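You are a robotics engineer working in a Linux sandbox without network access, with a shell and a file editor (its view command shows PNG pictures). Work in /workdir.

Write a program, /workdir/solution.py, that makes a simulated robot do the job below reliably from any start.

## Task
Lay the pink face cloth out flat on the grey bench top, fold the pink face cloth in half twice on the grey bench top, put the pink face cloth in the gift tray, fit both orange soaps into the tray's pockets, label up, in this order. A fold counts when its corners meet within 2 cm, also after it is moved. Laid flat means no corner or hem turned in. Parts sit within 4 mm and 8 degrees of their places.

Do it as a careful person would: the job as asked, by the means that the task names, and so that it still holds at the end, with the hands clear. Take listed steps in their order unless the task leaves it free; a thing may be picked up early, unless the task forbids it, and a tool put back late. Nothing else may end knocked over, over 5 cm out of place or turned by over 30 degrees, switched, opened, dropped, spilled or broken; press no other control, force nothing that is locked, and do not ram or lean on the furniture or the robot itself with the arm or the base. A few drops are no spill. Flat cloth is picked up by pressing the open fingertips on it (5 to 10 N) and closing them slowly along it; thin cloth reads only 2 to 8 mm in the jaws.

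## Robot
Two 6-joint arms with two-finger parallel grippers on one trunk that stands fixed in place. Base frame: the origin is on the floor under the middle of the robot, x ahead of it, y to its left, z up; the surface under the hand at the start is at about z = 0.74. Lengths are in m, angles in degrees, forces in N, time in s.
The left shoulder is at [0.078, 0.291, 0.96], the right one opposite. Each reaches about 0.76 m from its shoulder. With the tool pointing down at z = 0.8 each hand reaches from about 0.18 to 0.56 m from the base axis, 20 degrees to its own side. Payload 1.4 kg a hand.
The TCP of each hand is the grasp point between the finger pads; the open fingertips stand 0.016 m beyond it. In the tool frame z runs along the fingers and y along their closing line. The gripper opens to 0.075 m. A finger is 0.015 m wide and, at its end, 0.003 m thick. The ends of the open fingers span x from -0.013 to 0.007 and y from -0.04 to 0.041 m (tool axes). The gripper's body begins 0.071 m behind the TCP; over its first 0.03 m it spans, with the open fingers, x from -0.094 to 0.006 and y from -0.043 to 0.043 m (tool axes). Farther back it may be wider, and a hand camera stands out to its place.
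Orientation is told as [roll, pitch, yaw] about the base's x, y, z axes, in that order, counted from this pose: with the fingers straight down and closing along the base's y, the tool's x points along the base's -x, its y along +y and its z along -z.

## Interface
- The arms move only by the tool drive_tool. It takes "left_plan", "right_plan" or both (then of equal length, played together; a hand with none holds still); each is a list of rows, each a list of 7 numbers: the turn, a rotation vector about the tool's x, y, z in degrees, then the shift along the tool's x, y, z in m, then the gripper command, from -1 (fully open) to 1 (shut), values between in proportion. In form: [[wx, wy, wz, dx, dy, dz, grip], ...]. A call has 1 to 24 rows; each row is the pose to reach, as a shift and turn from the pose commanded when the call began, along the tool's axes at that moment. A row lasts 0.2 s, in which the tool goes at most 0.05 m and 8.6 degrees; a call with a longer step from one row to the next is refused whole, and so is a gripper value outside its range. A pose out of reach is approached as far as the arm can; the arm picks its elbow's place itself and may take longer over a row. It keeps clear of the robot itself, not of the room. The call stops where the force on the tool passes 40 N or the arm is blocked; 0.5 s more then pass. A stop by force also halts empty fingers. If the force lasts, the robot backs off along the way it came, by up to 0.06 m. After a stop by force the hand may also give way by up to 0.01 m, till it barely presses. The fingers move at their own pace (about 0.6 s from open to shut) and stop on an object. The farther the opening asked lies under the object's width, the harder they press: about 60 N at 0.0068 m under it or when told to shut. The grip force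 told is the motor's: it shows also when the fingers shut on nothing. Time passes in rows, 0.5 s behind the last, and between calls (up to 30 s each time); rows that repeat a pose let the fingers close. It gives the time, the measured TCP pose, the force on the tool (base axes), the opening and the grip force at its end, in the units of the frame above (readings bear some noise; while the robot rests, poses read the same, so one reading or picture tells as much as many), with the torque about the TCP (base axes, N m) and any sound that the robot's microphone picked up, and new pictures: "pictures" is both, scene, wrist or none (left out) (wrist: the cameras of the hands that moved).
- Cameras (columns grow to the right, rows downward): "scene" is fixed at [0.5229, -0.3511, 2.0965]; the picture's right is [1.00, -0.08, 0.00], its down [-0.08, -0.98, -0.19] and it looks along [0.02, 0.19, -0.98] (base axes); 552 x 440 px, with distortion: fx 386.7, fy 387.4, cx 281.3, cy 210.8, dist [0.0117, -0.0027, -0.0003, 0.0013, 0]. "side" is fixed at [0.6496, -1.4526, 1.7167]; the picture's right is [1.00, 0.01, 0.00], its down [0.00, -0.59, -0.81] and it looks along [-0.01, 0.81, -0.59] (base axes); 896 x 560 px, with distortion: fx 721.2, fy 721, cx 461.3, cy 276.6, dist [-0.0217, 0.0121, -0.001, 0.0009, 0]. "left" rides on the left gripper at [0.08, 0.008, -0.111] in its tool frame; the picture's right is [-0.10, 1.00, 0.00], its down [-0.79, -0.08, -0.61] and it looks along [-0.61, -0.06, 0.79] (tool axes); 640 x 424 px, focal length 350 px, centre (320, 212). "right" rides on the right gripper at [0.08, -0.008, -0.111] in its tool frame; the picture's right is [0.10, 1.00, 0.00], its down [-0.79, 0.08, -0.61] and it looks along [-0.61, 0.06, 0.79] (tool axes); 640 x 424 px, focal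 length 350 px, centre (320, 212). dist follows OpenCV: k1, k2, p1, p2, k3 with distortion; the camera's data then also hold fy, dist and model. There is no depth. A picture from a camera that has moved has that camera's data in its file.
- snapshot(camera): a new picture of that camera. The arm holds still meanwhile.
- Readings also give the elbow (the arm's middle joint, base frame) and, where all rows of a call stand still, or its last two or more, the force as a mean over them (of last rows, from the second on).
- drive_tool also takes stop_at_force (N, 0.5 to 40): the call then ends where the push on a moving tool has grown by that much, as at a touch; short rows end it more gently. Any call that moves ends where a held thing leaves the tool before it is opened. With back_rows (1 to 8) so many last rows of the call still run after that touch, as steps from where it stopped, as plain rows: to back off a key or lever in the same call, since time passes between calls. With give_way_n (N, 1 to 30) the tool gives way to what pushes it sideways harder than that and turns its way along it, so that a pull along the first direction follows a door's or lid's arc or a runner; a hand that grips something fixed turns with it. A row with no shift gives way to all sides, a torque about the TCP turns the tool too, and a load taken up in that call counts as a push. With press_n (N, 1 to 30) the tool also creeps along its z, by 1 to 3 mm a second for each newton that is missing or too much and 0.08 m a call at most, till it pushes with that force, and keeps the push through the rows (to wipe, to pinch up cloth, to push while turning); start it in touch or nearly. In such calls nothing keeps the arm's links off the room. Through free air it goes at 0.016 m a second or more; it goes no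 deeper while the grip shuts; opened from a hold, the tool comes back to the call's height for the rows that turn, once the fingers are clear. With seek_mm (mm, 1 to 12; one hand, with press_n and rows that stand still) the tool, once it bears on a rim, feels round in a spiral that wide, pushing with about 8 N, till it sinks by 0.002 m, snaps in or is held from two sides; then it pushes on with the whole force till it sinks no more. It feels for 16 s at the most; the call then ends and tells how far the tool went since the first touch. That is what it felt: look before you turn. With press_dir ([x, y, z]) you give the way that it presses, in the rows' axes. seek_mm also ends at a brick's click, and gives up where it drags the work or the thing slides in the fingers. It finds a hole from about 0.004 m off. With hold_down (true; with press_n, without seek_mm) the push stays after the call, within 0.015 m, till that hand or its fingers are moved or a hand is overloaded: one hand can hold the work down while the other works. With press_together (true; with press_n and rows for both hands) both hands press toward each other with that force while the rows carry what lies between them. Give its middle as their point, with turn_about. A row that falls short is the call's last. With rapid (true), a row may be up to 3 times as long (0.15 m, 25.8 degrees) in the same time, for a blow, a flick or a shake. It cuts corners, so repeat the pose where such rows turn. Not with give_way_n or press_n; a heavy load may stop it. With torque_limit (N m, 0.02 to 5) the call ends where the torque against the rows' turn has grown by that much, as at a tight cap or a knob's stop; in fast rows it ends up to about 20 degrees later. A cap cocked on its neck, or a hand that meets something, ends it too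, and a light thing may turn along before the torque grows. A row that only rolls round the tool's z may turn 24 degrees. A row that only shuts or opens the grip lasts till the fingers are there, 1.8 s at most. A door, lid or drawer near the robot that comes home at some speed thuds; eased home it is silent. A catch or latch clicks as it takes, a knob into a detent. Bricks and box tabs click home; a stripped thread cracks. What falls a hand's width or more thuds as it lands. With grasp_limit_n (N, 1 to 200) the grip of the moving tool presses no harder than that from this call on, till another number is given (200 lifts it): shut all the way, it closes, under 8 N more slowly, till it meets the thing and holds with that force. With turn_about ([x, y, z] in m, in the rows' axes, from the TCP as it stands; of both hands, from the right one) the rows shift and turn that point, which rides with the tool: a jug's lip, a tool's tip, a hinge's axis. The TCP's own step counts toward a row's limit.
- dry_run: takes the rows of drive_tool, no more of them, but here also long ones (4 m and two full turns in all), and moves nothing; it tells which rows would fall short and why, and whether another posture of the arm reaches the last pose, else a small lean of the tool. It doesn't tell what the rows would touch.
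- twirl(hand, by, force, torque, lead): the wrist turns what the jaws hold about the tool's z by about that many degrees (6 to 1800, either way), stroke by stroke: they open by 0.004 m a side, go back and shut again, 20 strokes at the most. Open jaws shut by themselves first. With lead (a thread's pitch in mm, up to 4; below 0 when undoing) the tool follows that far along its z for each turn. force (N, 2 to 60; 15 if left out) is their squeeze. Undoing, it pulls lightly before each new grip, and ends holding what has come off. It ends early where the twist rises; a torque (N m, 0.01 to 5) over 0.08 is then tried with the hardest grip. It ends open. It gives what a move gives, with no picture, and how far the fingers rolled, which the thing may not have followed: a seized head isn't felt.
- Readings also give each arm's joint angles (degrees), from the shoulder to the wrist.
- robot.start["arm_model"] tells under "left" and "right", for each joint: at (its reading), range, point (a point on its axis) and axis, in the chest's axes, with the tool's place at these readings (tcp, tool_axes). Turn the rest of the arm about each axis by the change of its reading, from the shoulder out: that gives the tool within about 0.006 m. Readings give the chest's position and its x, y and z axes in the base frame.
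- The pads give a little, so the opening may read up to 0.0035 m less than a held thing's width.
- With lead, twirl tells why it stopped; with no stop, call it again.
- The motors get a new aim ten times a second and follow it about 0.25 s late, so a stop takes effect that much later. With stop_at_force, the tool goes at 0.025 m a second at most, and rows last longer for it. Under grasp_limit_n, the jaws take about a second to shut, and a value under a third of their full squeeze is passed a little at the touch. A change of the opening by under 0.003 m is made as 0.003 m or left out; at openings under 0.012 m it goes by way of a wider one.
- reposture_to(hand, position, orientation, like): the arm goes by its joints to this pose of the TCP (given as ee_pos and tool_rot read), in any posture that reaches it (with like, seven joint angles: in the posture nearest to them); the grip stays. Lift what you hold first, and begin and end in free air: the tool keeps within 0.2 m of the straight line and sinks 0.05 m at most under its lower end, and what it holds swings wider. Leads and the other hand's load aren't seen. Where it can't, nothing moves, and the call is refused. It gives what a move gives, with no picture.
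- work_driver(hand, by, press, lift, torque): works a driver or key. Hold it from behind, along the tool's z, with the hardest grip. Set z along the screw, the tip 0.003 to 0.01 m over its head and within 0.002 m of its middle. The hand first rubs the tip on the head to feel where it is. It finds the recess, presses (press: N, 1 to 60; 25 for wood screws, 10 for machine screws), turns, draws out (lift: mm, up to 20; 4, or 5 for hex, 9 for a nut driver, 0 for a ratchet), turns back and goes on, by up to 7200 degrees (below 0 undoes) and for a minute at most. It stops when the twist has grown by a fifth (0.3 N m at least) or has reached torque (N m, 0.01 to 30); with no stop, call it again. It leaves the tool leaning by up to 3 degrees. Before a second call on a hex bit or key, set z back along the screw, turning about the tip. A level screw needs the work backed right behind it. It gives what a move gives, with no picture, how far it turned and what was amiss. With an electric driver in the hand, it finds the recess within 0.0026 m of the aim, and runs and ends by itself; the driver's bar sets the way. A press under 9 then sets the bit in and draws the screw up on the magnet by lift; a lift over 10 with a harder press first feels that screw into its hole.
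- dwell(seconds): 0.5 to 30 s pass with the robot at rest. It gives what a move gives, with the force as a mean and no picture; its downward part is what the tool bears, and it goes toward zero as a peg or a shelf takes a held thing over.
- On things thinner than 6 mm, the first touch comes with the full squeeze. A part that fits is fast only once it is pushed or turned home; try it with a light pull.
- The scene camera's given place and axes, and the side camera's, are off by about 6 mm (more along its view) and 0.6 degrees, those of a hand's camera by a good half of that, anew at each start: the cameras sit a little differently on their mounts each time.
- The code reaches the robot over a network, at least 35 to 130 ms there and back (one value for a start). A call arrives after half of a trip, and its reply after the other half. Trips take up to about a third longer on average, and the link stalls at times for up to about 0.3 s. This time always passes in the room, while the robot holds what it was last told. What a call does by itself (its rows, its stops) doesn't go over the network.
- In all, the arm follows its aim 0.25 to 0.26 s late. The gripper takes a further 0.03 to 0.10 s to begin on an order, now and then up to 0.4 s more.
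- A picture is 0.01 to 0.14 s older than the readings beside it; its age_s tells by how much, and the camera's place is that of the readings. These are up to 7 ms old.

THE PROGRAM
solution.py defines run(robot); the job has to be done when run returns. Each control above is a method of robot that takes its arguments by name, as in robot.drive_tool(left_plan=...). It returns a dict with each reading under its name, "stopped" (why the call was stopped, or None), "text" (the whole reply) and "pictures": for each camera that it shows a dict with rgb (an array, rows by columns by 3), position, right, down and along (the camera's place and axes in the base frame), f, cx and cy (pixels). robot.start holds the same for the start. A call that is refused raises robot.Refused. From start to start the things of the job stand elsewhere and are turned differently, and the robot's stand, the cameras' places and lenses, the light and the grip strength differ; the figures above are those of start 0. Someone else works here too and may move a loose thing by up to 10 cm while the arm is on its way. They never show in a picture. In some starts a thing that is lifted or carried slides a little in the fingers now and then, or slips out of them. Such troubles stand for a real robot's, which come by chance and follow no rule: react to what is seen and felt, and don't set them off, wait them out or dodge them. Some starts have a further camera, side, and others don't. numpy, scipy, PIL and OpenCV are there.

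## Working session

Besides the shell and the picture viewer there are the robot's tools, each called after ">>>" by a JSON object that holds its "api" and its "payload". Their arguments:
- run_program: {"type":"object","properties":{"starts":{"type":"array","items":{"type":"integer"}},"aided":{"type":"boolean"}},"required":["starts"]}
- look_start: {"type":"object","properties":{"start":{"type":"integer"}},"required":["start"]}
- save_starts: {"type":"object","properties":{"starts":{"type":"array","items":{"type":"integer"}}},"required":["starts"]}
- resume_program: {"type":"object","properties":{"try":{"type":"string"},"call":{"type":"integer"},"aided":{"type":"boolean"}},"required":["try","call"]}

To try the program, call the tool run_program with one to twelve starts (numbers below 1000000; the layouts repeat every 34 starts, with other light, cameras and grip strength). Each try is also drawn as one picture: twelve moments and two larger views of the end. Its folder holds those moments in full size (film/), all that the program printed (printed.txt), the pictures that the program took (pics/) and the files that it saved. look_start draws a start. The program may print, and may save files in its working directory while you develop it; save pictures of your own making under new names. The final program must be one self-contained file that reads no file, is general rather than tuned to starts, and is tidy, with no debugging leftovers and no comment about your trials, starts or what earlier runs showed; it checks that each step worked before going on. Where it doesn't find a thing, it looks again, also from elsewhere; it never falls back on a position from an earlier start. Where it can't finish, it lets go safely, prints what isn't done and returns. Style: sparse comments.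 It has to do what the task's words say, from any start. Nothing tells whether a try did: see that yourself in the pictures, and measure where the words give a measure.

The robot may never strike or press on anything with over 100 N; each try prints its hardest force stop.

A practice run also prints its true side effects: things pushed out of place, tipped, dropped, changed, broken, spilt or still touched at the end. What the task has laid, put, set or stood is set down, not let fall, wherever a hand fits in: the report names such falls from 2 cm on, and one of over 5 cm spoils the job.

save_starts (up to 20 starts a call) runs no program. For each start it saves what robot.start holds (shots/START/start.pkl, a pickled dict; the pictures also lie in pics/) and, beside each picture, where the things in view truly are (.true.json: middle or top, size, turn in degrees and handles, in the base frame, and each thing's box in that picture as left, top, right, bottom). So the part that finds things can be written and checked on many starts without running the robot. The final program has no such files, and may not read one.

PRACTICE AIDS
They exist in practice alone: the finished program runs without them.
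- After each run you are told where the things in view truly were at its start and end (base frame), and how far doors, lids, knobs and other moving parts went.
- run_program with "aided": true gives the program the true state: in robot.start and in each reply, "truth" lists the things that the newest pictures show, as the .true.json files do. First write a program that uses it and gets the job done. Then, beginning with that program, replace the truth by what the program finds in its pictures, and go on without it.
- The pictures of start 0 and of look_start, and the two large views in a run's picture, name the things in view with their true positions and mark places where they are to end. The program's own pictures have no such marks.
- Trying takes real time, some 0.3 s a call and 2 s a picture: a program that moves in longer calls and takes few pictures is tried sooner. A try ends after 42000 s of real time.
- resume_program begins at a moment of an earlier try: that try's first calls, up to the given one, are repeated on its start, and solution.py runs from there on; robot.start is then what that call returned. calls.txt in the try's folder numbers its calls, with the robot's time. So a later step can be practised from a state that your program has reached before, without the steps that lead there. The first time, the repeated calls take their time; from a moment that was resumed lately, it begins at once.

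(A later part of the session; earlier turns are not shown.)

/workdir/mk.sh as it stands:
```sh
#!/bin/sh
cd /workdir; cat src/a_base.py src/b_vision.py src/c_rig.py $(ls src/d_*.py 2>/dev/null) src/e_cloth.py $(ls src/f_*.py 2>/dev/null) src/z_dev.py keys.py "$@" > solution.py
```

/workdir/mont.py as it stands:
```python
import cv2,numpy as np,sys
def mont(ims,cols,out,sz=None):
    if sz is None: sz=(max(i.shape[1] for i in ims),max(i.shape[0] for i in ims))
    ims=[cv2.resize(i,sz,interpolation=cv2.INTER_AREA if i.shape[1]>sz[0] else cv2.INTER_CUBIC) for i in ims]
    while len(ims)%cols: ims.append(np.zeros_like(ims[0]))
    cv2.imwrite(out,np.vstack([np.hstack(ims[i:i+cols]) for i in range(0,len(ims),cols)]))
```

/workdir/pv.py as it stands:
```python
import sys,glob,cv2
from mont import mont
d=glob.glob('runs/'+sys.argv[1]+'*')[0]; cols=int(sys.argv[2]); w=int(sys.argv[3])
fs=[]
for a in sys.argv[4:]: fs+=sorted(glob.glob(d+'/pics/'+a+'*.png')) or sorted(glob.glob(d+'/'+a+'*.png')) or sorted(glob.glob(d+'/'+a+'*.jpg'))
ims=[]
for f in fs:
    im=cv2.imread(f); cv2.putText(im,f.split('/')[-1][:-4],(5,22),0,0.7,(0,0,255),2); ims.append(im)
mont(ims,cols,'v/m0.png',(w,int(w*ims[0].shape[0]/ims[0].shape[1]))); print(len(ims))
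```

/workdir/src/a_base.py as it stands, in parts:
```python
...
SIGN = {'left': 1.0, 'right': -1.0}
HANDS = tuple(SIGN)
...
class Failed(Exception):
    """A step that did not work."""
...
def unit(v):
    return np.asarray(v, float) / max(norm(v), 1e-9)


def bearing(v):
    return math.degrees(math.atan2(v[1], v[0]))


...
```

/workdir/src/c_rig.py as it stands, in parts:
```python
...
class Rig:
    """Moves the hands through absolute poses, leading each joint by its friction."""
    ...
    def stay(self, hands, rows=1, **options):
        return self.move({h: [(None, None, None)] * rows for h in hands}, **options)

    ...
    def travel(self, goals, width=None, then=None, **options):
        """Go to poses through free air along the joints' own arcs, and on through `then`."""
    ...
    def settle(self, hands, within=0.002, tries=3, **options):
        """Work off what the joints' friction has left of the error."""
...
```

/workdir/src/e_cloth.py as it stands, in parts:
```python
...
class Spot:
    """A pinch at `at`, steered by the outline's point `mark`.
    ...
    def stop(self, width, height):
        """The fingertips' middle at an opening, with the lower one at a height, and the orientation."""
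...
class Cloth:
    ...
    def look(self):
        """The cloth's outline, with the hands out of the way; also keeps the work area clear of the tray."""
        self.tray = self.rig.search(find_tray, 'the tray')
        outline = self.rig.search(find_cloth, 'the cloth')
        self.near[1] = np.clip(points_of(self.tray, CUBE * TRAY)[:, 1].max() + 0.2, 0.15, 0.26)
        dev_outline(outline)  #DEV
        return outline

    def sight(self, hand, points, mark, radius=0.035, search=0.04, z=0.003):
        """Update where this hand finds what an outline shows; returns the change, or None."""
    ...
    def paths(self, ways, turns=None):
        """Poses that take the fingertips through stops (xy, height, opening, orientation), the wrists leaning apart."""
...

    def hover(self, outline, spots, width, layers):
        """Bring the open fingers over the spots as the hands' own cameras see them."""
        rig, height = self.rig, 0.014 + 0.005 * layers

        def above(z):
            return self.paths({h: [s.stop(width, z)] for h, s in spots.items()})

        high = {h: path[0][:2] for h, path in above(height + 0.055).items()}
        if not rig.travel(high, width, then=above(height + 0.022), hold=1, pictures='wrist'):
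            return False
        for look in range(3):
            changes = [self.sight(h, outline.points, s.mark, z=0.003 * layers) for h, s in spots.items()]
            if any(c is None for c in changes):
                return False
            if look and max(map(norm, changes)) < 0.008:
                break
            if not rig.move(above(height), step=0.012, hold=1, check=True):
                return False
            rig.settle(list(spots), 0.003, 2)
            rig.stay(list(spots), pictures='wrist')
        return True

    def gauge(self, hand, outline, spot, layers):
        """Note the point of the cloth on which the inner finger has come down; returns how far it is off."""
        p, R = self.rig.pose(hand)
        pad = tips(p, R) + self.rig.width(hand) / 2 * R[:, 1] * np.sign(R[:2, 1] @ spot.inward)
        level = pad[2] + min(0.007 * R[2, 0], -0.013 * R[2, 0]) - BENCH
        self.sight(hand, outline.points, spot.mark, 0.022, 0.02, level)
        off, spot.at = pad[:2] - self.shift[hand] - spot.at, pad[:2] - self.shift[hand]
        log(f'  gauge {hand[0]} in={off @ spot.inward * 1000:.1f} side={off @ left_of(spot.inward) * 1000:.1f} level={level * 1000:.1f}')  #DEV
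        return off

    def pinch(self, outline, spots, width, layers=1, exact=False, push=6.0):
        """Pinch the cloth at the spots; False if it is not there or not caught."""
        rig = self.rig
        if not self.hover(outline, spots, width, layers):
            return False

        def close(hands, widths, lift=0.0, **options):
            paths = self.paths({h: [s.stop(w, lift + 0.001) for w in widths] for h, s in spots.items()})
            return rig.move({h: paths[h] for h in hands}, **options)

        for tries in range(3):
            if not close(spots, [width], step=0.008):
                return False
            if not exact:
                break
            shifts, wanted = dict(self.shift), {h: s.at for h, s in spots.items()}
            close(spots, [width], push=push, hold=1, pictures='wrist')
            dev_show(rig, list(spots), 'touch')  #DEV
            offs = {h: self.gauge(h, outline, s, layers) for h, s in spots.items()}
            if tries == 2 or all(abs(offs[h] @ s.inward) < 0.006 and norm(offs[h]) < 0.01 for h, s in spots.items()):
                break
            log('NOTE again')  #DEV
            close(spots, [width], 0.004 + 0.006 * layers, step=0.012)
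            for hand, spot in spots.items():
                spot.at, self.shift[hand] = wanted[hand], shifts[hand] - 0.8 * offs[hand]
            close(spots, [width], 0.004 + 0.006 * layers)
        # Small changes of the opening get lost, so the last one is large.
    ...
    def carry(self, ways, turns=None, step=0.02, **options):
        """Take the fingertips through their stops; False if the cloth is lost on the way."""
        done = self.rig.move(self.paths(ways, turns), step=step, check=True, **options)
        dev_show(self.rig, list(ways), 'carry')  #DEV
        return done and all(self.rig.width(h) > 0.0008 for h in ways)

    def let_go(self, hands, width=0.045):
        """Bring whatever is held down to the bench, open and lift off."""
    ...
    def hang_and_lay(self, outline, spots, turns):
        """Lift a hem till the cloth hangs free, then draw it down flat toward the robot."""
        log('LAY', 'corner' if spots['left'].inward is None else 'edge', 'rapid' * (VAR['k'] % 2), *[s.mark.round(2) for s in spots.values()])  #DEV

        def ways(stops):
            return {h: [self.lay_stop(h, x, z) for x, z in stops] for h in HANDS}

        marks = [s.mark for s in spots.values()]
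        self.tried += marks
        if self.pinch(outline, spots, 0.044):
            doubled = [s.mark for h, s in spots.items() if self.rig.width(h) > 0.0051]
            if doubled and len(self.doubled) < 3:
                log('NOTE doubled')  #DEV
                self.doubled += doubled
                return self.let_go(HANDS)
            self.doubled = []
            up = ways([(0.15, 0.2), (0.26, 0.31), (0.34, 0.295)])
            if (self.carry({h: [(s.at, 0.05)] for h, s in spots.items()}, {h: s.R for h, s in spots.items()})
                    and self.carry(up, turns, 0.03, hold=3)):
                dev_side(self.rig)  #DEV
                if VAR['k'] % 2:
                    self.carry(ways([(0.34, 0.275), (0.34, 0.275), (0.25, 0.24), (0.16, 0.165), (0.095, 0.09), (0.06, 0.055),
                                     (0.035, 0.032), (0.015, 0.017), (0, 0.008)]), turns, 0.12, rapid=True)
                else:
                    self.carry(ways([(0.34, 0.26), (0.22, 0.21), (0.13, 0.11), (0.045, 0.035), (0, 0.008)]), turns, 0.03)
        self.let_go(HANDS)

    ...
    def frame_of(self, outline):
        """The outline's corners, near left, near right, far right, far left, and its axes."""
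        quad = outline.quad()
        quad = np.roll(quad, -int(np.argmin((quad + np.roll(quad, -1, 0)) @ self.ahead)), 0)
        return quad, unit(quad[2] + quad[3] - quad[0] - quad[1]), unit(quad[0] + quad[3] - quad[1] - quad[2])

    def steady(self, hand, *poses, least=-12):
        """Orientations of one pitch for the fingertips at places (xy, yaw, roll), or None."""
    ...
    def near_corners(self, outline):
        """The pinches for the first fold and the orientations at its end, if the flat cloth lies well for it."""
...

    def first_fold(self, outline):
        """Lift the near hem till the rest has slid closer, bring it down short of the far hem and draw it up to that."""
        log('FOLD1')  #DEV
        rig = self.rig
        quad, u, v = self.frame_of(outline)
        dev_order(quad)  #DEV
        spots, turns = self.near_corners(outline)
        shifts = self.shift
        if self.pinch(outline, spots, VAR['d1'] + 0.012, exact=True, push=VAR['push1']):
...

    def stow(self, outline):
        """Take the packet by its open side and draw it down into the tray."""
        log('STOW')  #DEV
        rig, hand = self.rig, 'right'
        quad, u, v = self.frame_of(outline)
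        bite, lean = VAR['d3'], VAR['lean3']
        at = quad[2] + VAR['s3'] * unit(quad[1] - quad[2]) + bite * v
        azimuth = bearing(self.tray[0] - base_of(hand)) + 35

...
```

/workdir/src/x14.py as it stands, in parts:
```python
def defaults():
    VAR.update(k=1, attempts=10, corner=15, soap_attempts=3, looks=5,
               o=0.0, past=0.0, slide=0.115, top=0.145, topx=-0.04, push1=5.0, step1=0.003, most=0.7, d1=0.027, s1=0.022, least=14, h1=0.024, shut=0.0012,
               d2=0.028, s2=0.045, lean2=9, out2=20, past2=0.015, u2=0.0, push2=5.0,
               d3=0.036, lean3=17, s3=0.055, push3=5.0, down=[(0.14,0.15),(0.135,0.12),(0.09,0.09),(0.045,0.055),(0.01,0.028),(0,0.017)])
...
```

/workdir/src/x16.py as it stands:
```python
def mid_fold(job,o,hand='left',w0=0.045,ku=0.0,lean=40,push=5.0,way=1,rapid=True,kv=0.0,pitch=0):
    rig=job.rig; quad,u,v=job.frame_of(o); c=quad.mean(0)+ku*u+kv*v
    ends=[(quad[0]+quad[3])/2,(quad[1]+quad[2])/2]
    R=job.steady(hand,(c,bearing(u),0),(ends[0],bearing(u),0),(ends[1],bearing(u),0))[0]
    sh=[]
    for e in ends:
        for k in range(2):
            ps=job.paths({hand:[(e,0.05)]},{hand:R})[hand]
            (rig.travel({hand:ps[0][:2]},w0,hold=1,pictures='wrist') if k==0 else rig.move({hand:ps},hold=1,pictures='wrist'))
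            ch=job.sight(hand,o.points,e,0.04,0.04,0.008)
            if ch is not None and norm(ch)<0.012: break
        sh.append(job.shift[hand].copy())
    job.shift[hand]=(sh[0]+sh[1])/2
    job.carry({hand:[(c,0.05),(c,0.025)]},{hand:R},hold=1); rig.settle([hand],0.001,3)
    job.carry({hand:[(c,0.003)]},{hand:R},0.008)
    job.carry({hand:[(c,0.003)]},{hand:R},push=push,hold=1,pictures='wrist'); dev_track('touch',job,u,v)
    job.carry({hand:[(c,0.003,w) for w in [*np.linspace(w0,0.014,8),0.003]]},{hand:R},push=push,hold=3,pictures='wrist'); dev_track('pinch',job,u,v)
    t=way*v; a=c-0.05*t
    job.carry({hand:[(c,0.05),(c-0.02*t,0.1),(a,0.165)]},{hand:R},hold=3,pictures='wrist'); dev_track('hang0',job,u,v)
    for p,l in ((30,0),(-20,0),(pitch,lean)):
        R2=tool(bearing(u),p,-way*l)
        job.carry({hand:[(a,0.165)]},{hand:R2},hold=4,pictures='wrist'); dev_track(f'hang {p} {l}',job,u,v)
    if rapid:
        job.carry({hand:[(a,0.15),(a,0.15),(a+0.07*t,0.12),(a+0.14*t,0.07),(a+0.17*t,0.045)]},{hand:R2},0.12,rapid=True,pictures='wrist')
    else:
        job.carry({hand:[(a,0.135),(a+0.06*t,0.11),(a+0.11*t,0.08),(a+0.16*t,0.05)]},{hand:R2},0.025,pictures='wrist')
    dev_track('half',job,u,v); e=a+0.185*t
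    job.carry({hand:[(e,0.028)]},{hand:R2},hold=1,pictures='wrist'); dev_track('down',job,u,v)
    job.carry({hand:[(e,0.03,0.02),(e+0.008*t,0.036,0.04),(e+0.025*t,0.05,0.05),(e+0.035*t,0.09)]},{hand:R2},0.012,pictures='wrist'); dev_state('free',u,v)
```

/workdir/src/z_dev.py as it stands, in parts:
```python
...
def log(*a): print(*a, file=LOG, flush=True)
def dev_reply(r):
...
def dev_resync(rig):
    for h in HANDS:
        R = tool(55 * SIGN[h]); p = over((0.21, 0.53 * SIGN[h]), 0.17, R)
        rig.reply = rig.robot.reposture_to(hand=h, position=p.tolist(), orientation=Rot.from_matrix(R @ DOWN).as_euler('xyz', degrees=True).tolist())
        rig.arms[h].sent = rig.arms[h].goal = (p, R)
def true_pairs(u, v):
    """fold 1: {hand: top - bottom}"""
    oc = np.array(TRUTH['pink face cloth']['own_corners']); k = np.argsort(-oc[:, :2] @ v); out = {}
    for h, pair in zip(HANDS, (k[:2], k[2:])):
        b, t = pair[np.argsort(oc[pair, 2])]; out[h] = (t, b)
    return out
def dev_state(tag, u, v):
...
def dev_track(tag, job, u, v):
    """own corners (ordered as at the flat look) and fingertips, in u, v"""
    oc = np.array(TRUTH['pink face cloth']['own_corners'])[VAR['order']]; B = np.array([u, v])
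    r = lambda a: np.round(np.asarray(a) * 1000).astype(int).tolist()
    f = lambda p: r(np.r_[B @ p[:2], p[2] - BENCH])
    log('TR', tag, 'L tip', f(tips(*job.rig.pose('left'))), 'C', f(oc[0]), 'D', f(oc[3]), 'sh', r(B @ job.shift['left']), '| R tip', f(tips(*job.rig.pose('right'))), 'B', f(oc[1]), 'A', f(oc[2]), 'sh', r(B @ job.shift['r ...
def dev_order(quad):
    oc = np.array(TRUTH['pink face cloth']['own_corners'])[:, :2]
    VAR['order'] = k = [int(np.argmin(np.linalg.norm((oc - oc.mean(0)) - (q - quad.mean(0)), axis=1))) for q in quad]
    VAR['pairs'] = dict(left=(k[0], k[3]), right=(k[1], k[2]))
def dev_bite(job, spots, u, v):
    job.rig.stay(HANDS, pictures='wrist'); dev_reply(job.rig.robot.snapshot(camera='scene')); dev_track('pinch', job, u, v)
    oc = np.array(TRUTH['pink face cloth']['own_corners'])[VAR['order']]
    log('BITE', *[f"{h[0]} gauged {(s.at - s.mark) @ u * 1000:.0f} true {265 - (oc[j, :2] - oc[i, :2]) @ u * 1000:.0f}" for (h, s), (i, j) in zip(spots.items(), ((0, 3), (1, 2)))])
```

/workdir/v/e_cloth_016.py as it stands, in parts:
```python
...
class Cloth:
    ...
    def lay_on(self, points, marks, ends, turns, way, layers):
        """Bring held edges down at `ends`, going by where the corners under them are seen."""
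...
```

View /workdir/v/m0.png

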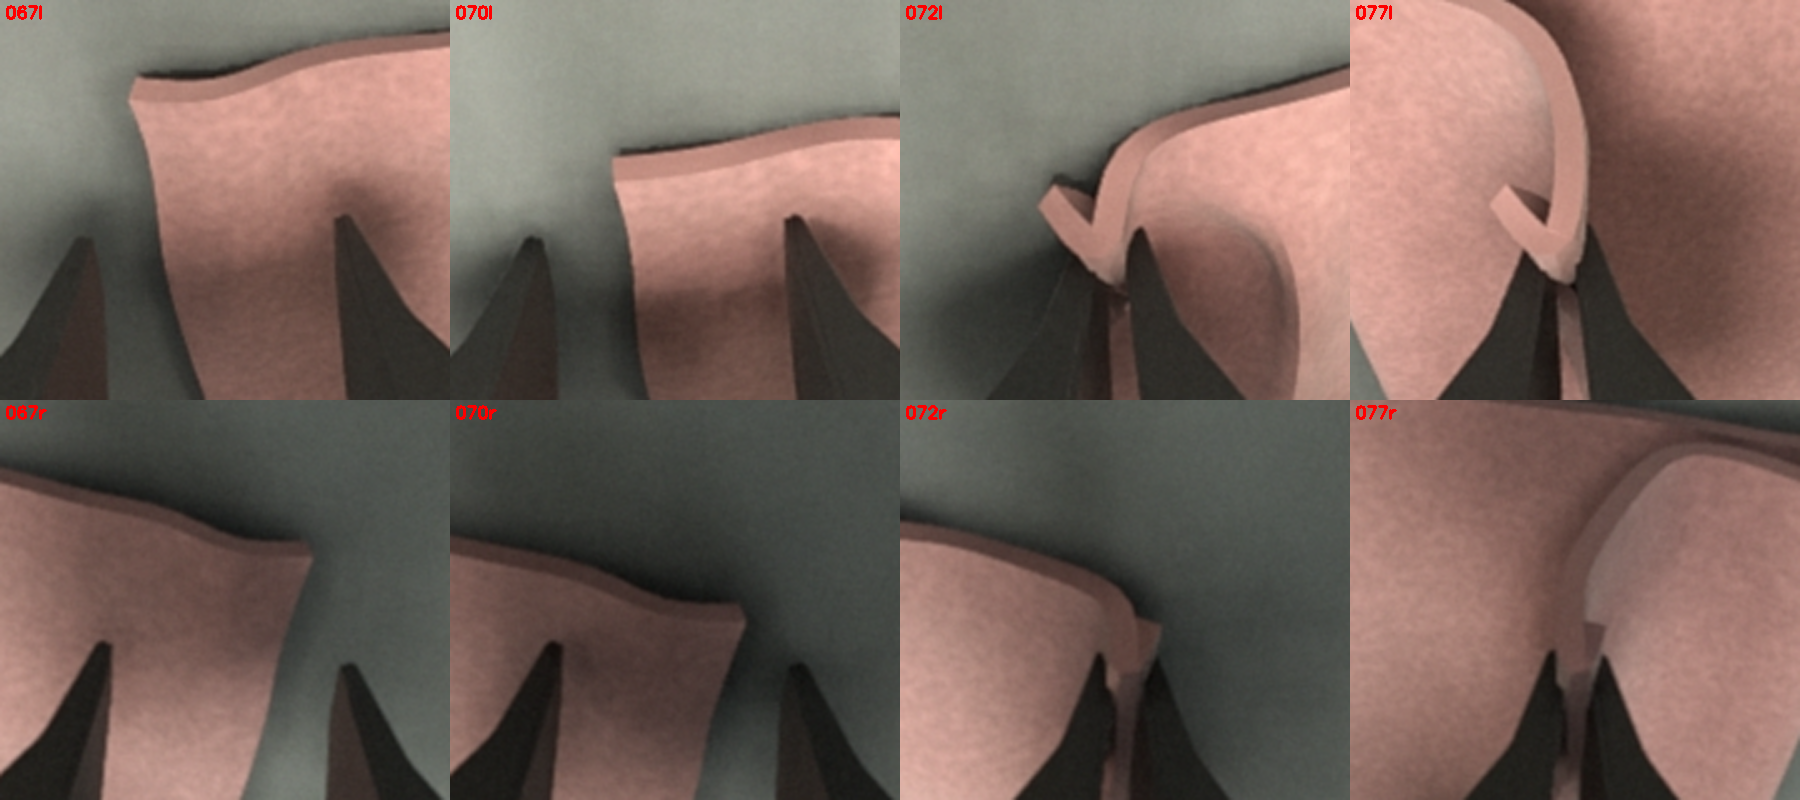

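```bash
cd /workdir; grep snapshot runs/019_start4/calls.txt | tail -4; cat > src/x17.py <<'E'
def main(robot):
    dev_reply(robot.start); defaults()
    rig=Rig(robot); dev_resync(rig); job=Cloth(rig)
    o=job.look(); q,u,v=job.frame_of(o); P=VAR['pairs']=true_pairs(u,v); VAR['order']=[P['left'][0],P['right'][0],P['right'][1],P['left'][1]]; dev_state('fold1',u,v)
    mid_fold(job,o,ku=0.02,w0=0.07)
    o=job.look(); dev_state('fold2',u,v); q,u,v=job.frame_of(o)
E
sed -i 's/np.linspace(w0,0.014,8)/np.linspace(w0,0.016,10)/' src/x16.py
./mk.sh src/x14.py src/x16.py src/x17.py; SEQ="[3,4]" python3 fake.py 4; grep -c . log.txt; grep "EXC" -A8 log.txt
```

```text
47 63.6 s snapshot
59 79.8 s snapshot
82 103.1 s snapshot
115 141.2 s snapshot
4 34.8
26
```

>>> {"api": "resume_program", "payload": {"try": "019_start4", "call": 82, "aided": true}}

```text
start 4: the program ran to its end; ended at 147 s after 36 calls; force stops 0; side effects: none; picture: runs/020_start4/film.png
truly, at the start (base frame, m): pink face cloth middle [0.625, 0.208, 0.755], its own corners [[0.624, 0.242, 0.742], [0.502, 0.247, 0.746], [0.527, 0.112, 0.743], [0.686, 0.118, 0.743]], 48% lying open; grey bench top top [0.545, -0.18, 0.74], turned -90.0 degrees; gift tray top [0.438, -0.208, 0.745], turned -79.0 degrees; wooden gift tray middle [0.444, -0.238, 0.756], turned -79.0 degrees; lemongrass guest soap middle [0.237, -0.267, 0.754], turned -87.0 degrees; lemongrass guest soap middle [0.241, -0.345, 0.754], turned -87.0 degrees; white soap tray middle [0.239, -0.306, 0.744], turned -87.0 degrees
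truly, at the end (base frame, m): pink face cloth middle [0.391, 0.237, 0.753], its own corners [[0.472, 0.195, 0.748], [0.452, 0.213, 0.742], [0.469, 0.192, 0.768], [0.451, 0.173, 0.749]], 28% lying open; grey bench top top [0.545, -0.18, 0.74], turned -90.0 degrees; gift tray top [0.438, -0.208, 0.745], turned -79.0 degrees; wooden gift tray middle [0.444, -0.238, 0.756], turned -79.0 degrees; lemongrass guest soap middle [0.237, -0.267, 0.754], turned -87.0 degrees; lemongrass guest soap middle [0.241, -0.345, 0.754], turned -87.0 degrees; white soap tray middle [0.239, -0.306, 0.744], turned -87.0 degrees
```

```bash
cd /workdir; cat > tr.sh <<'E'
grep -v "${V:-carry}" runs/$1*/log.txt | grep -v "^LOOK" | cut -c1-200 | tr -d ',' | sed 's/R tip \[[0-9]* -5[0-9 ]*\]//; s/L tip \[[0-9]* 5[0-9][0-9] [0-9 ]*\]//; s/ sh \[[-0-9 ]*\]//g'; ls runs/$1*/pics | grep "left.png\|right.png" | tr '\n' ' ' | sed 's/.png//g; s/_left/l/g; s/_right/r/g'
E
sh tr.sh 020
```

```text
ST fold1 B-A[11 7] C-D[-4 1] z [3 14 20 4] A [445 -6] D [451 262] top 25 t=103
  sight left [-4.  3.] [0. 0.] 0.98
  sight left [6. 3.] [-4.  3.] 0.99
TR touch L tip [404 130 6] C [447 263 20] D [451 262 4] |  B [456 0 14] A [445 -5 3] top 26
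TR pinch L tip [404 129 5] C [454 232 20] D [457 230 4] |  B [466 35 14] A [456 26 3] top 34
TR hang0 L tip [406 80 163] C [461 117 70] D [472 104 67] |  B [460 57 65] A [436 94 45] top 192
TR hang 30 0 L tip [405 81 164] C [490 117 103] D [500 105 104] |  B [485 43 95] A [483 84 69] top 206
TR hang -20 0 L tip [404 81 164] C [449 101 60] D [461 83 58] |  B [444 39 64] A [433 77 44] top 189
TR hang 0 40 L tip [404 82 160] C [453 89 57] D [466 78 60] |  B [463 30 81] A [448 52 51] top 183
TR half L tip [403 249 42] C [457 190 2] D [477 173 8] |  B [475 171 27] A [458 150 9] top 64
TR down L tip [404 264 26] C [457 195 2] D [477 177 8] |  B [474 175 28] A [456 155 10] top 49
ST free B[19 18] C[2 40] D[22 21] max=40 z [9 28 2 8] A [456 155] top 33 t=144
ST fold2 B[19 18] C[2 40] D[22 21] max=40 z [9 28 2 8] A [456 155] top 33 t=147
107l 109l 120l 122l 125l 127l 129l 132l 134l 136l 138l 
```

```bash
cd /workdir; python3 pv.py 020_start4 4 480 120 122 125 127 129 132 136 138
```

```text
8
```

View /workdir/v/m0.png

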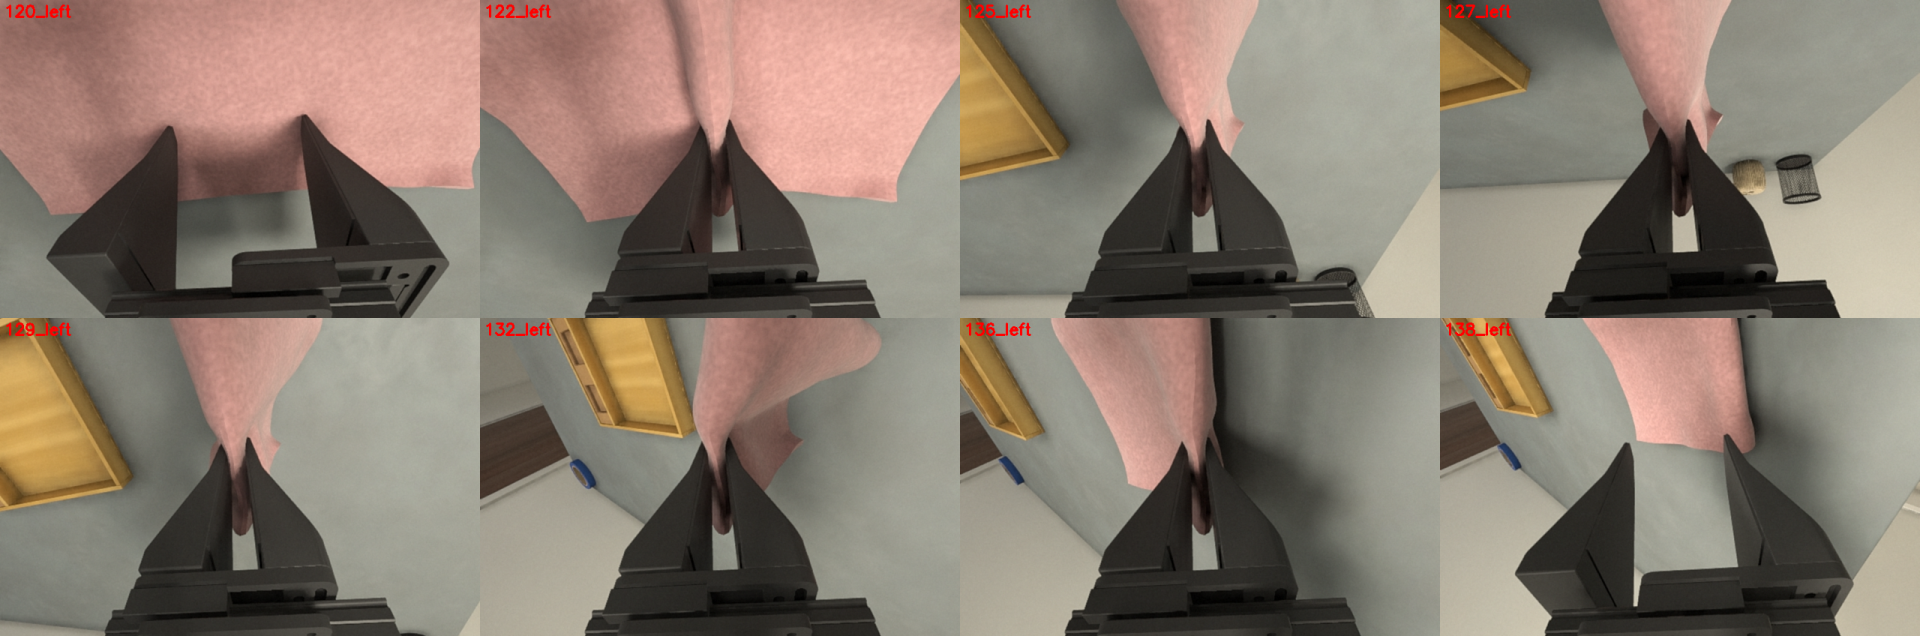

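```bash
cd /workdir; python3 - <<'E'
s=open('src/e_cloth.py').read()
a=s.index('    def first_fold('); b=s.index('    def stow(')
s=s[:a]+'''    def lay_on(self, shape, marks, ends, turns, way, height):
        """Bring held edges down short of `ends`, draw them up to there by sight and let them unroll."""
        rig = self.rig

        def short(*stops):
            return {h: [(xy - x * way, height + z, *rest) for x, z, *rest in stops] for h, xy in ends.items()}

        for search, stops in VAR['lay']:
            dev_track('lay', self, *VAR['uv'])  #DEV
            for hand in ends:
                self.sight(hand, shape, marks[hand], 0.022, search, height - 0.02)
            if not self.carry(short(*stops), turns, 0.012, hold=1):
                return
            rig.settle(list(ends), 0.002, 2)
            rig.stay(list(ends), pictures='wrist')
        dev_track('placed', self, *VAR['uv'])  #DEV
        k = VAR['keep']
        self.carry(short((-0.005 * k, 0.003, 0.016), (-0.012 * k, 0.008, 0.03), (-0.02 * k, 0.016, 0.045), (-0.025 * k, 0.03, 0.055)), turns, pictures='wrist')
        dev_track('open', self, *VAR['uv'])  #DEV

    def first_fold(self, outline):
        """Lift the near hem till the rest has slid closer, then lay it on the far hem."""
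        log('FOLD1')  #DEV
        quad, u, v = self.frame_of(outline)
        dev_order(quad); VAR['uv'] = u, v  #DEV
        spots, turns = self.near_corners(outline)
        shifts = self.shift
        if self.pinch(quad, spots, VAR['d1'] + 0.012, exact=True, push=VAR['push1']):
            dev_bite(self, spots, u, v)  #DEV
            slid, shifts = quad - VAR['slide'] * u, dict(self.shift)
            marks = dict(zip(HANDS, slid[:1:-1]))
            grips = {h: s.at - s.mark for h, s in spots.items()}
            ends = {h: marks[h] + g + (VAR['past'] + SIGN[h] * VAR['skew'] - 2 * g @ u) * u + VAR['o'] * v for h, g in grips.items()}
            if self.carry({h: [(s.at + 0.003 * u, 0.03), (s.at + VAR['topx'] * u, VAR['top']),
                               (ends[h] - 0.085 * u, 0.1), (ends[h] - 0.06 * u, 0.06)] for h, s in spots.items()},
                          turns, hold=1, pictures='wrist'):
                self.lay_on(slid, marks, ends, turns, u, VAR['h1'])
        self.let_go(HANDS)
        self.shift = shifts

    def second_fold(self, outline):
        """Lay the strip's left end on its right one."""
        log('FOLD2')  #DEV
        hand = 'left'
        quad, u, v = self.frame_of(outline)
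        VAR['uv'] = u, v  #DEV
        bite, inset = VAR['d2'], VAR['s2']
        left, right = unit(quad[0] - quad[3]), unit(quad[1] - quad[2])
        edge, end = quad[3] + inset * left, quad[2] + inset * right
        turns = self.steady(hand, (edge, bearing(u), 0), (end + bite * v, bearing(u), VAR['out2']), least=VAR['least2'])
        if not turns:
            raise Failed('the folded cloth is out of reach')
        spot, shifts = Spot(edge - bite * v, quad[3] + 0.5 * inset * left, turns[0], -v, VAR['step2']), self.shift
        if self.pinch(quad, {hand: spot}, bite + 0.014, 2, True, push=VAR['push2']):
            self.rig.stay([hand], pictures='wrist'); dev_track('pinch', self, u, v)  #DEV
            grip, shifts = spot.at - edge, dict(self.shift)
            end = end + grip - (VAR['past2'] + 2 * grip @ v) * v + VAR['u2'] * u

            def way(stops):
                return {hand: [(spot.at + f * (end - spot.at), z) for f, z in stops]}

            if (self.carry({hand: [(spot.at - 0.004 * v, 0.025, None, spot.stop(0, 0)[3])]})
                    and self.carry(way([(0.3, 0.085), (0.45, 0.095)]), {hand: turns[0]}, pictures='wrist')
                    and not dev_track('top', self, u, v)  #DEV
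                    and self.carry(way([(0.58, 0.085), (0.7, 0.066)]), {hand: turns[1]}, hold=1, pictures='wrist')):
                self.lay_on(quad, {hand: quad[2]}, {hand: end}, {hand: turns[1]}, -v, VAR['h2'])
        self.let_go([hand])
        self.shift = shifts

'''+s[b:]
s=s.replace("def hover(self, outline,","def hover(self, shape,").replace("self.sight(h, outline.points, s.mark, z=0.003 * layers)","self.sight(h, shape, s.mark, z=0.003 * layers)")
s=s.replace("def gauge(self, hand, outline, spot, layers)","def gauge(self, hand, shape, spot)").replace("self.sight(hand, outline.points, spot.mark, 0.022, 0.02, level)","self.sight(hand, shape, spot.mark, 0.022, 0.02, level)")
s=s.replace("def pinch(self, outline,","def pinch(self, shape,").replace("self.hover(outline, spots","self.hover(shape, spots").replace("self.gauge(h, outline, s, layers)","self.gauge(h, shape, s)")
s=s.replace("self.pinch(outline, ","self.pinch(outline.points, ")
open('src/e_cloth.py','w').write(s)
s=open('src/x14.py').read()
s=s.replace("d2=0.028, s2=0.045, lean2=9, out2=20, past2=0.015,","skew=0.0, keep=1.0, lay=((0.06, [(0.045, 0.018), (0.028, 0.004)]), (0.03, [(0.008, 0)]), (0.02, [(0, 0)])), d2=0.032, s2=0.055, step2=0.007, least2=0, h2=0.03, out2=20, past2=0.005,")
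open('src/x14.py','w').write(s)
E
cat > src/x17.py <<'E'
def pat(job,o,hand,at,u,v,tag):
    R=job.steady(hand,(at,bearing(u),0))[0]; rig=job.rig
    rig.travel({hand:job.paths({hand:[(at,0.08)]},{hand:R})[hand][0][:2]},0.0)
    job.carry({hand:[(at,0.012)]},{hand:R},0.012,hold=2,pictures='wrist'); dev_track(tag+' down',job,u,v)
    job.carry({hand:[(at,0.08)]},{hand:R},0.012,hold=1,pictures='wrist'); dev_track(tag+' up',job,u,v)
def main(robot):
    dev_reply(robot.start); defaults()
    rig=Rig(robot); dev_resync(rig); job=Cloth(rig)
    o=job.look(); q,u,v=job.frame_of(o); P=VAR['pairs']=true_pairs(u,v); VAR['order']=[P['left'][0],P['right'][0],P['right'][1],P['left'][1]]; dev_state('fold1',u,v)
    job.second_fold(o)
    o=job.look(); dev_state('fold2',u,v); q,u,v=job.frame_of(o)
    pat(job,o,'left',q[3]-0.03*u-0.018*v,u,v,'far')
    pat(job,o,'left',q[0]+0.025*u-0.03*v,u,v,'near'); dev_state('pat',u,v)
E
./mk.sh src/x14.py src/x16.py src/x17.py; SEQ="[3,4]" python3 fake.py 4; grep -c . log.txt; grep "EXC" -A8 log.txt;  grep "carry\|pinch\|touch\|sight" log.txt | cut -c1-100 | head -22
```

```text
4 49.000000000000014
41
  sight left [-3. -3.] [0. 0.] 0.99
  sight left [0. 0.] [-3. -3.] 0.99
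  touch   t=9 l p=[0.404 0.278 0.75 ] e=[-5.9  0.8 -9.9] rot=[-8. -3.  0.] F=[-0.  0. -1.] w=0.04600
  sight left [10. -2.] [-3. -3.] 0.99
  touch   t=13 l p=[0.417 0.275 0.75 ] e=[ -6.2   1.  -10.6] rot=[-8. -3.  0.] F=[-0.  0. -1.] w=0.0
  sight left [-3.  1.] [10. -5.] 0.98
  pinch   t=16 l p=[0.412 0.262 0.744] e=[ -4.8   4.2 -11.9] rot=[-24.  -3.   1.] F=[-0.  0. -1.] w=
TR pinch L tip [417, 251, 1] C [502, 249, 6] D [624, 245, 2] sh [7, -4] | R tip [210, -529, 170] B [
  carry   t=18 l p=[0.417 0.252 0.781] e=[ 0.7 -1.1  1.5] rot=[-26.  -4.   2.] F=[-0.  0. -1.] w=0.0
  carry   t=20 l p=[0.416 0.156 0.851] e=[-0.  -0.1 -0.4] rot=[ 0. -4. -0.] F=[-0.  0. -1.] w=0.003 
  carry   t=22 l p=[0.415 0.098 0.82 ] e=[-0.6 -0.8 -0.6] rot=[20. -4. -1.] F=[-0.  0. -1.] w=0.003 
  sight left [-11.   6.] [ 7. -4.] 0.98
  carry   t=24 l p=[0.403 0.069 0.788] e=[-1.  -1.  -0.7] rot=[20. -3. -1.] F=[-0.  0. -1.] w=0.003 
  sight left [-1. -1.] [-4.  2.] 1.0
  carry   t=26 l p=[0.402 0.048 0.784] e=[-1.  -1.  -0.7] rot=[20. -3. -1.] F=[-0.  0. -1.] w=0.003 
  sight left [-7. -1.] [-5.  1.] 0.99
  carry   t=27 l p=[0.395 0.039 0.784] e=[-1.1 -1.  -0.7] rot=[20. -3. -1.] F=[-0.  0. -1.] w=0.003 
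  carry   t=30 l p=[0.395 0.014 0.815] e=[-0.8 -1.1  0.4] rot=[18. -5. -1.] F=[-0.  0. -1.] w=0.0550
  carry   t=42 l p=[0.444 0.13  0.767] e=[-1.1 -1.1 -1.1] rot=[-0.  0.  1.] F=[-0.  0. -1.] w=0.003 
  carry   t=44 l p=[0.446 0.13  0.837] e=[-0.1 -1.5  1.3] rot=[-0.  0.  1.] F=[-0.  0. -1.] w=0.003 
  carry   t=47 l p=[0.361 0.117 0.767] e=[-1.3 -0.9 -0.8] rot=[-0.  0.  1.] F=[-0.  0. -1.] w=0.003 
  carry   t=49 l p=[0.363 0.117 0.837] e=[-0.2 -1.5  1.2] rot=[-0.  0.  1.] F=[-0.  0. -1.] w=0.003 
```

>>> {"api": "resume_program", "payload": {"try": "019_start4", "call": 82, "aided": true}}

```text
start 4: the program ran to its end; ended at 153 s after 48 calls; force stops 0; side effects: none; picture: runs/021_start4/film.png
truly, at the start (base frame, m): pink face cloth middle [0.625, 0.208, 0.755], its own corners [[0.624, 0.242, 0.742], [0.502, 0.247, 0.746], [0.527, 0.112, 0.743], [0.686, 0.118, 0.743]], 48% lying open; grey bench top top [0.545, -0.18, 0.74], turned -90.0 degrees; gift tray top [0.438, -0.208, 0.745], turned -79.0 degrees; wooden gift tray middle [0.444, -0.238, 0.756], turned -79.0 degrees; lemongrass guest soap middle [0.237, -0.267, 0.754], turned -87.0 degrees; lemongrass guest soap middle [0.241, -0.345, 0.754], turned -87.0 degrees; white soap tray middle [0.239, -0.306, 0.744], turned -87.0 degrees
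truly, at the end (base frame, m): pink face cloth middle [0.387, 0.083, 0.752], its own corners [[0.442, 0.044, 0.772], [0.448, 0.011, 0.761], [0.457, 0.02, 0.75], [0.446, 0.013, 0.743]], 27% lying open; grey bench top top [0.545, -0.18, 0.74], turned -90.0 degrees; gift tray top [0.438, -0.208, 0.745], turned -79.0 degrees; wooden gift tray middle [0.444, -0.238, 0.756], turned -79.0 degrees; lemongrass guest soap middle [0.237, -0.267, 0.754], turned -87.0 degrees; lemongrass guest soap middle [0.241, -0.345, 0.754], turned -87.0 degrees; white soap tray middle [0.239, -0.306, 0.744], turned -87.0 degrees
```

```bash
cd /workdir; sh tr.sh 021
```

```text
ST fold1 B-A[11 7] C-D[-4 1] z [3 14 20 4] A [445 -7] D [450 261] top 25 t=103
FOLD2
  sight left [1. 1.] [0. 0.] 0.97
  sight left [2. 2.] [1. 1.] 0.97
  touch   t=113 l p=[0.391 0.272 0.759] e=[ 0.2 -0.7 -0.7] rot=[-9. -6.  2.] F=[ 2. -1.  9.] w=0.0455 ff=0.0
  sight left [1. 0.] [3. 3.] 0.96
  gauge l in=0.5 side=-0.8 level=6.5
  pinch   t=117 l p=[0.391 0.26  0.757] e=[-0.1  5.8  1. ] rot=[-25.  -6.   5.] F=[-1.  3. 10.] w=0.0065 ff=17.0
TR pinch L tip [400 234 3] C [446 253 12] D [443 236 3] |  B [458 13 14] A [447 7 3] top 25
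TR top L tip [402 131 93] C [449 137 102] D [437 147 83] |  B [458 10 14] A [446 5 3] top 118
TR lay L tip [400 77 63] C [447 79 71] D [436 94 54] |  B [458 10 14] A [446 5 3] top 100
  sight left [-1. 18.] [4. 3.] 0.97
TR lay L tip [399 66 32] C [446 70 40] D [432 86 32] |  B [458 10 14] A [446 4 3] top 69
  sight left [-2. -2.] [ 3. 21.] 0.96
TR lay L tip [400 43 29] C [448 47 37] D [437 57 34] |  B [457 10 14] A [445 3 3] top 67
  sight left [ 3. -4.] [ 1. 19.] 0.99
TR placed L tip [404 31 30] C [451 35 38] D [440 46 35] |  B [457 2 14] A [446 -5 3] top 67
TR open L tip [407 8 52] C [448 -8 20] D [442 25 32] |  B [457 2 10] A [446 -5 3] top 48
ST fold2 B[11 7] C[2 -3] D[-4 30] max=34 z [3 10 20 32] A [446 -5] top 48 t=139
TR far down L tip [428 107 13] C [448 -20 21] D [443 12 32] |  B [458 -13 11] A [446 -19 3] top 49
TR far up L tip [426 109 77] C [448 -21 21] D [443 12 32] |  B [457 -13 10] A [446 -19 3] top 47
TR near down L tip [349 98 14] C [448 -20 21] D [443 12 32] |  B [457 -13 10] A [446 -19 3] top 49
TR near up L tip [347 99 78] C [448 -21 21] D [443 12 32] |  B [457 -13 10] A [446 -19 3] top 45
ST pat B[11 6] C[2 -2] D[-3 31] max=34 z [3 10 21 32] A [446 -19] top 45 t=153
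108l 113l 115l 118l 122l 124l 130l 133l 137l 139l 148l 150l 155l 157l 
```

```bash
cd /workdir; ls; wc -l src/*; cat mk.sh; ls runs | tail -30
```

```text
__pycache__
cr.py
cs.py
e1.py
e2.py
e3.py
e4.py
e5.py
e6.py
ex.py
f1.py
f2.py
f3.py
fake.py
geo.py
h2.py
keys.py
kin.py
lib0.py
lib1.py
log.txt
mk.sh
mont.py
ov.py
pics
pk.py
pv.py
runs
seg.sh
shots
shots.json
sm.sh
solution.py
src
start0
sv.py
t1.py
t10.py
t11.py
t2.py
t3.py
t4.py
t5.py
t6.py
t7.py
t8.py
t9.py
t_scene.py
t_tips.py
tl.py
tr.sh
v
  199 src/a_base.py
  242 src/b_vision.py
  256 src/c_rig.py
  197 src/d_things.py
  482 src/e_cloth.py
  200 src/f_soap.py
   21 src/x10.py
    6 src/x11.py
   38 src/x12.py
   30 src/x13.py
   19 src/x14.py
   23 src/x15.py
   30 src/x16.py
   13 src/x17.py
   21 src/x9.py
   79 src/z_dev.py
 1856 total
#!/bin/sh
cd /workdir; cat src/a_base.py src/b_vision.py src/c_rig.py $(ls src/d_*.py 2>/dev/null) src/e_cloth.py $(ls src/f_*.py 2>/dev/null) src/z_dev.py keys.py "$@" > solution.py
014_start10
014_start12
014_start19
014_start2
014_start22
014_start26
014_start3
014_start33
014_start4
014_start5
014_start8
014_start9
015_start4
016_start10
016_start12
016_start19
016_start2
016_start22
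016_start26
016_start3
016_start33
016_start4
016_start5
016_start8
016_start9
017_start4
018_start4
019_start4
020_start4
021_start4
```

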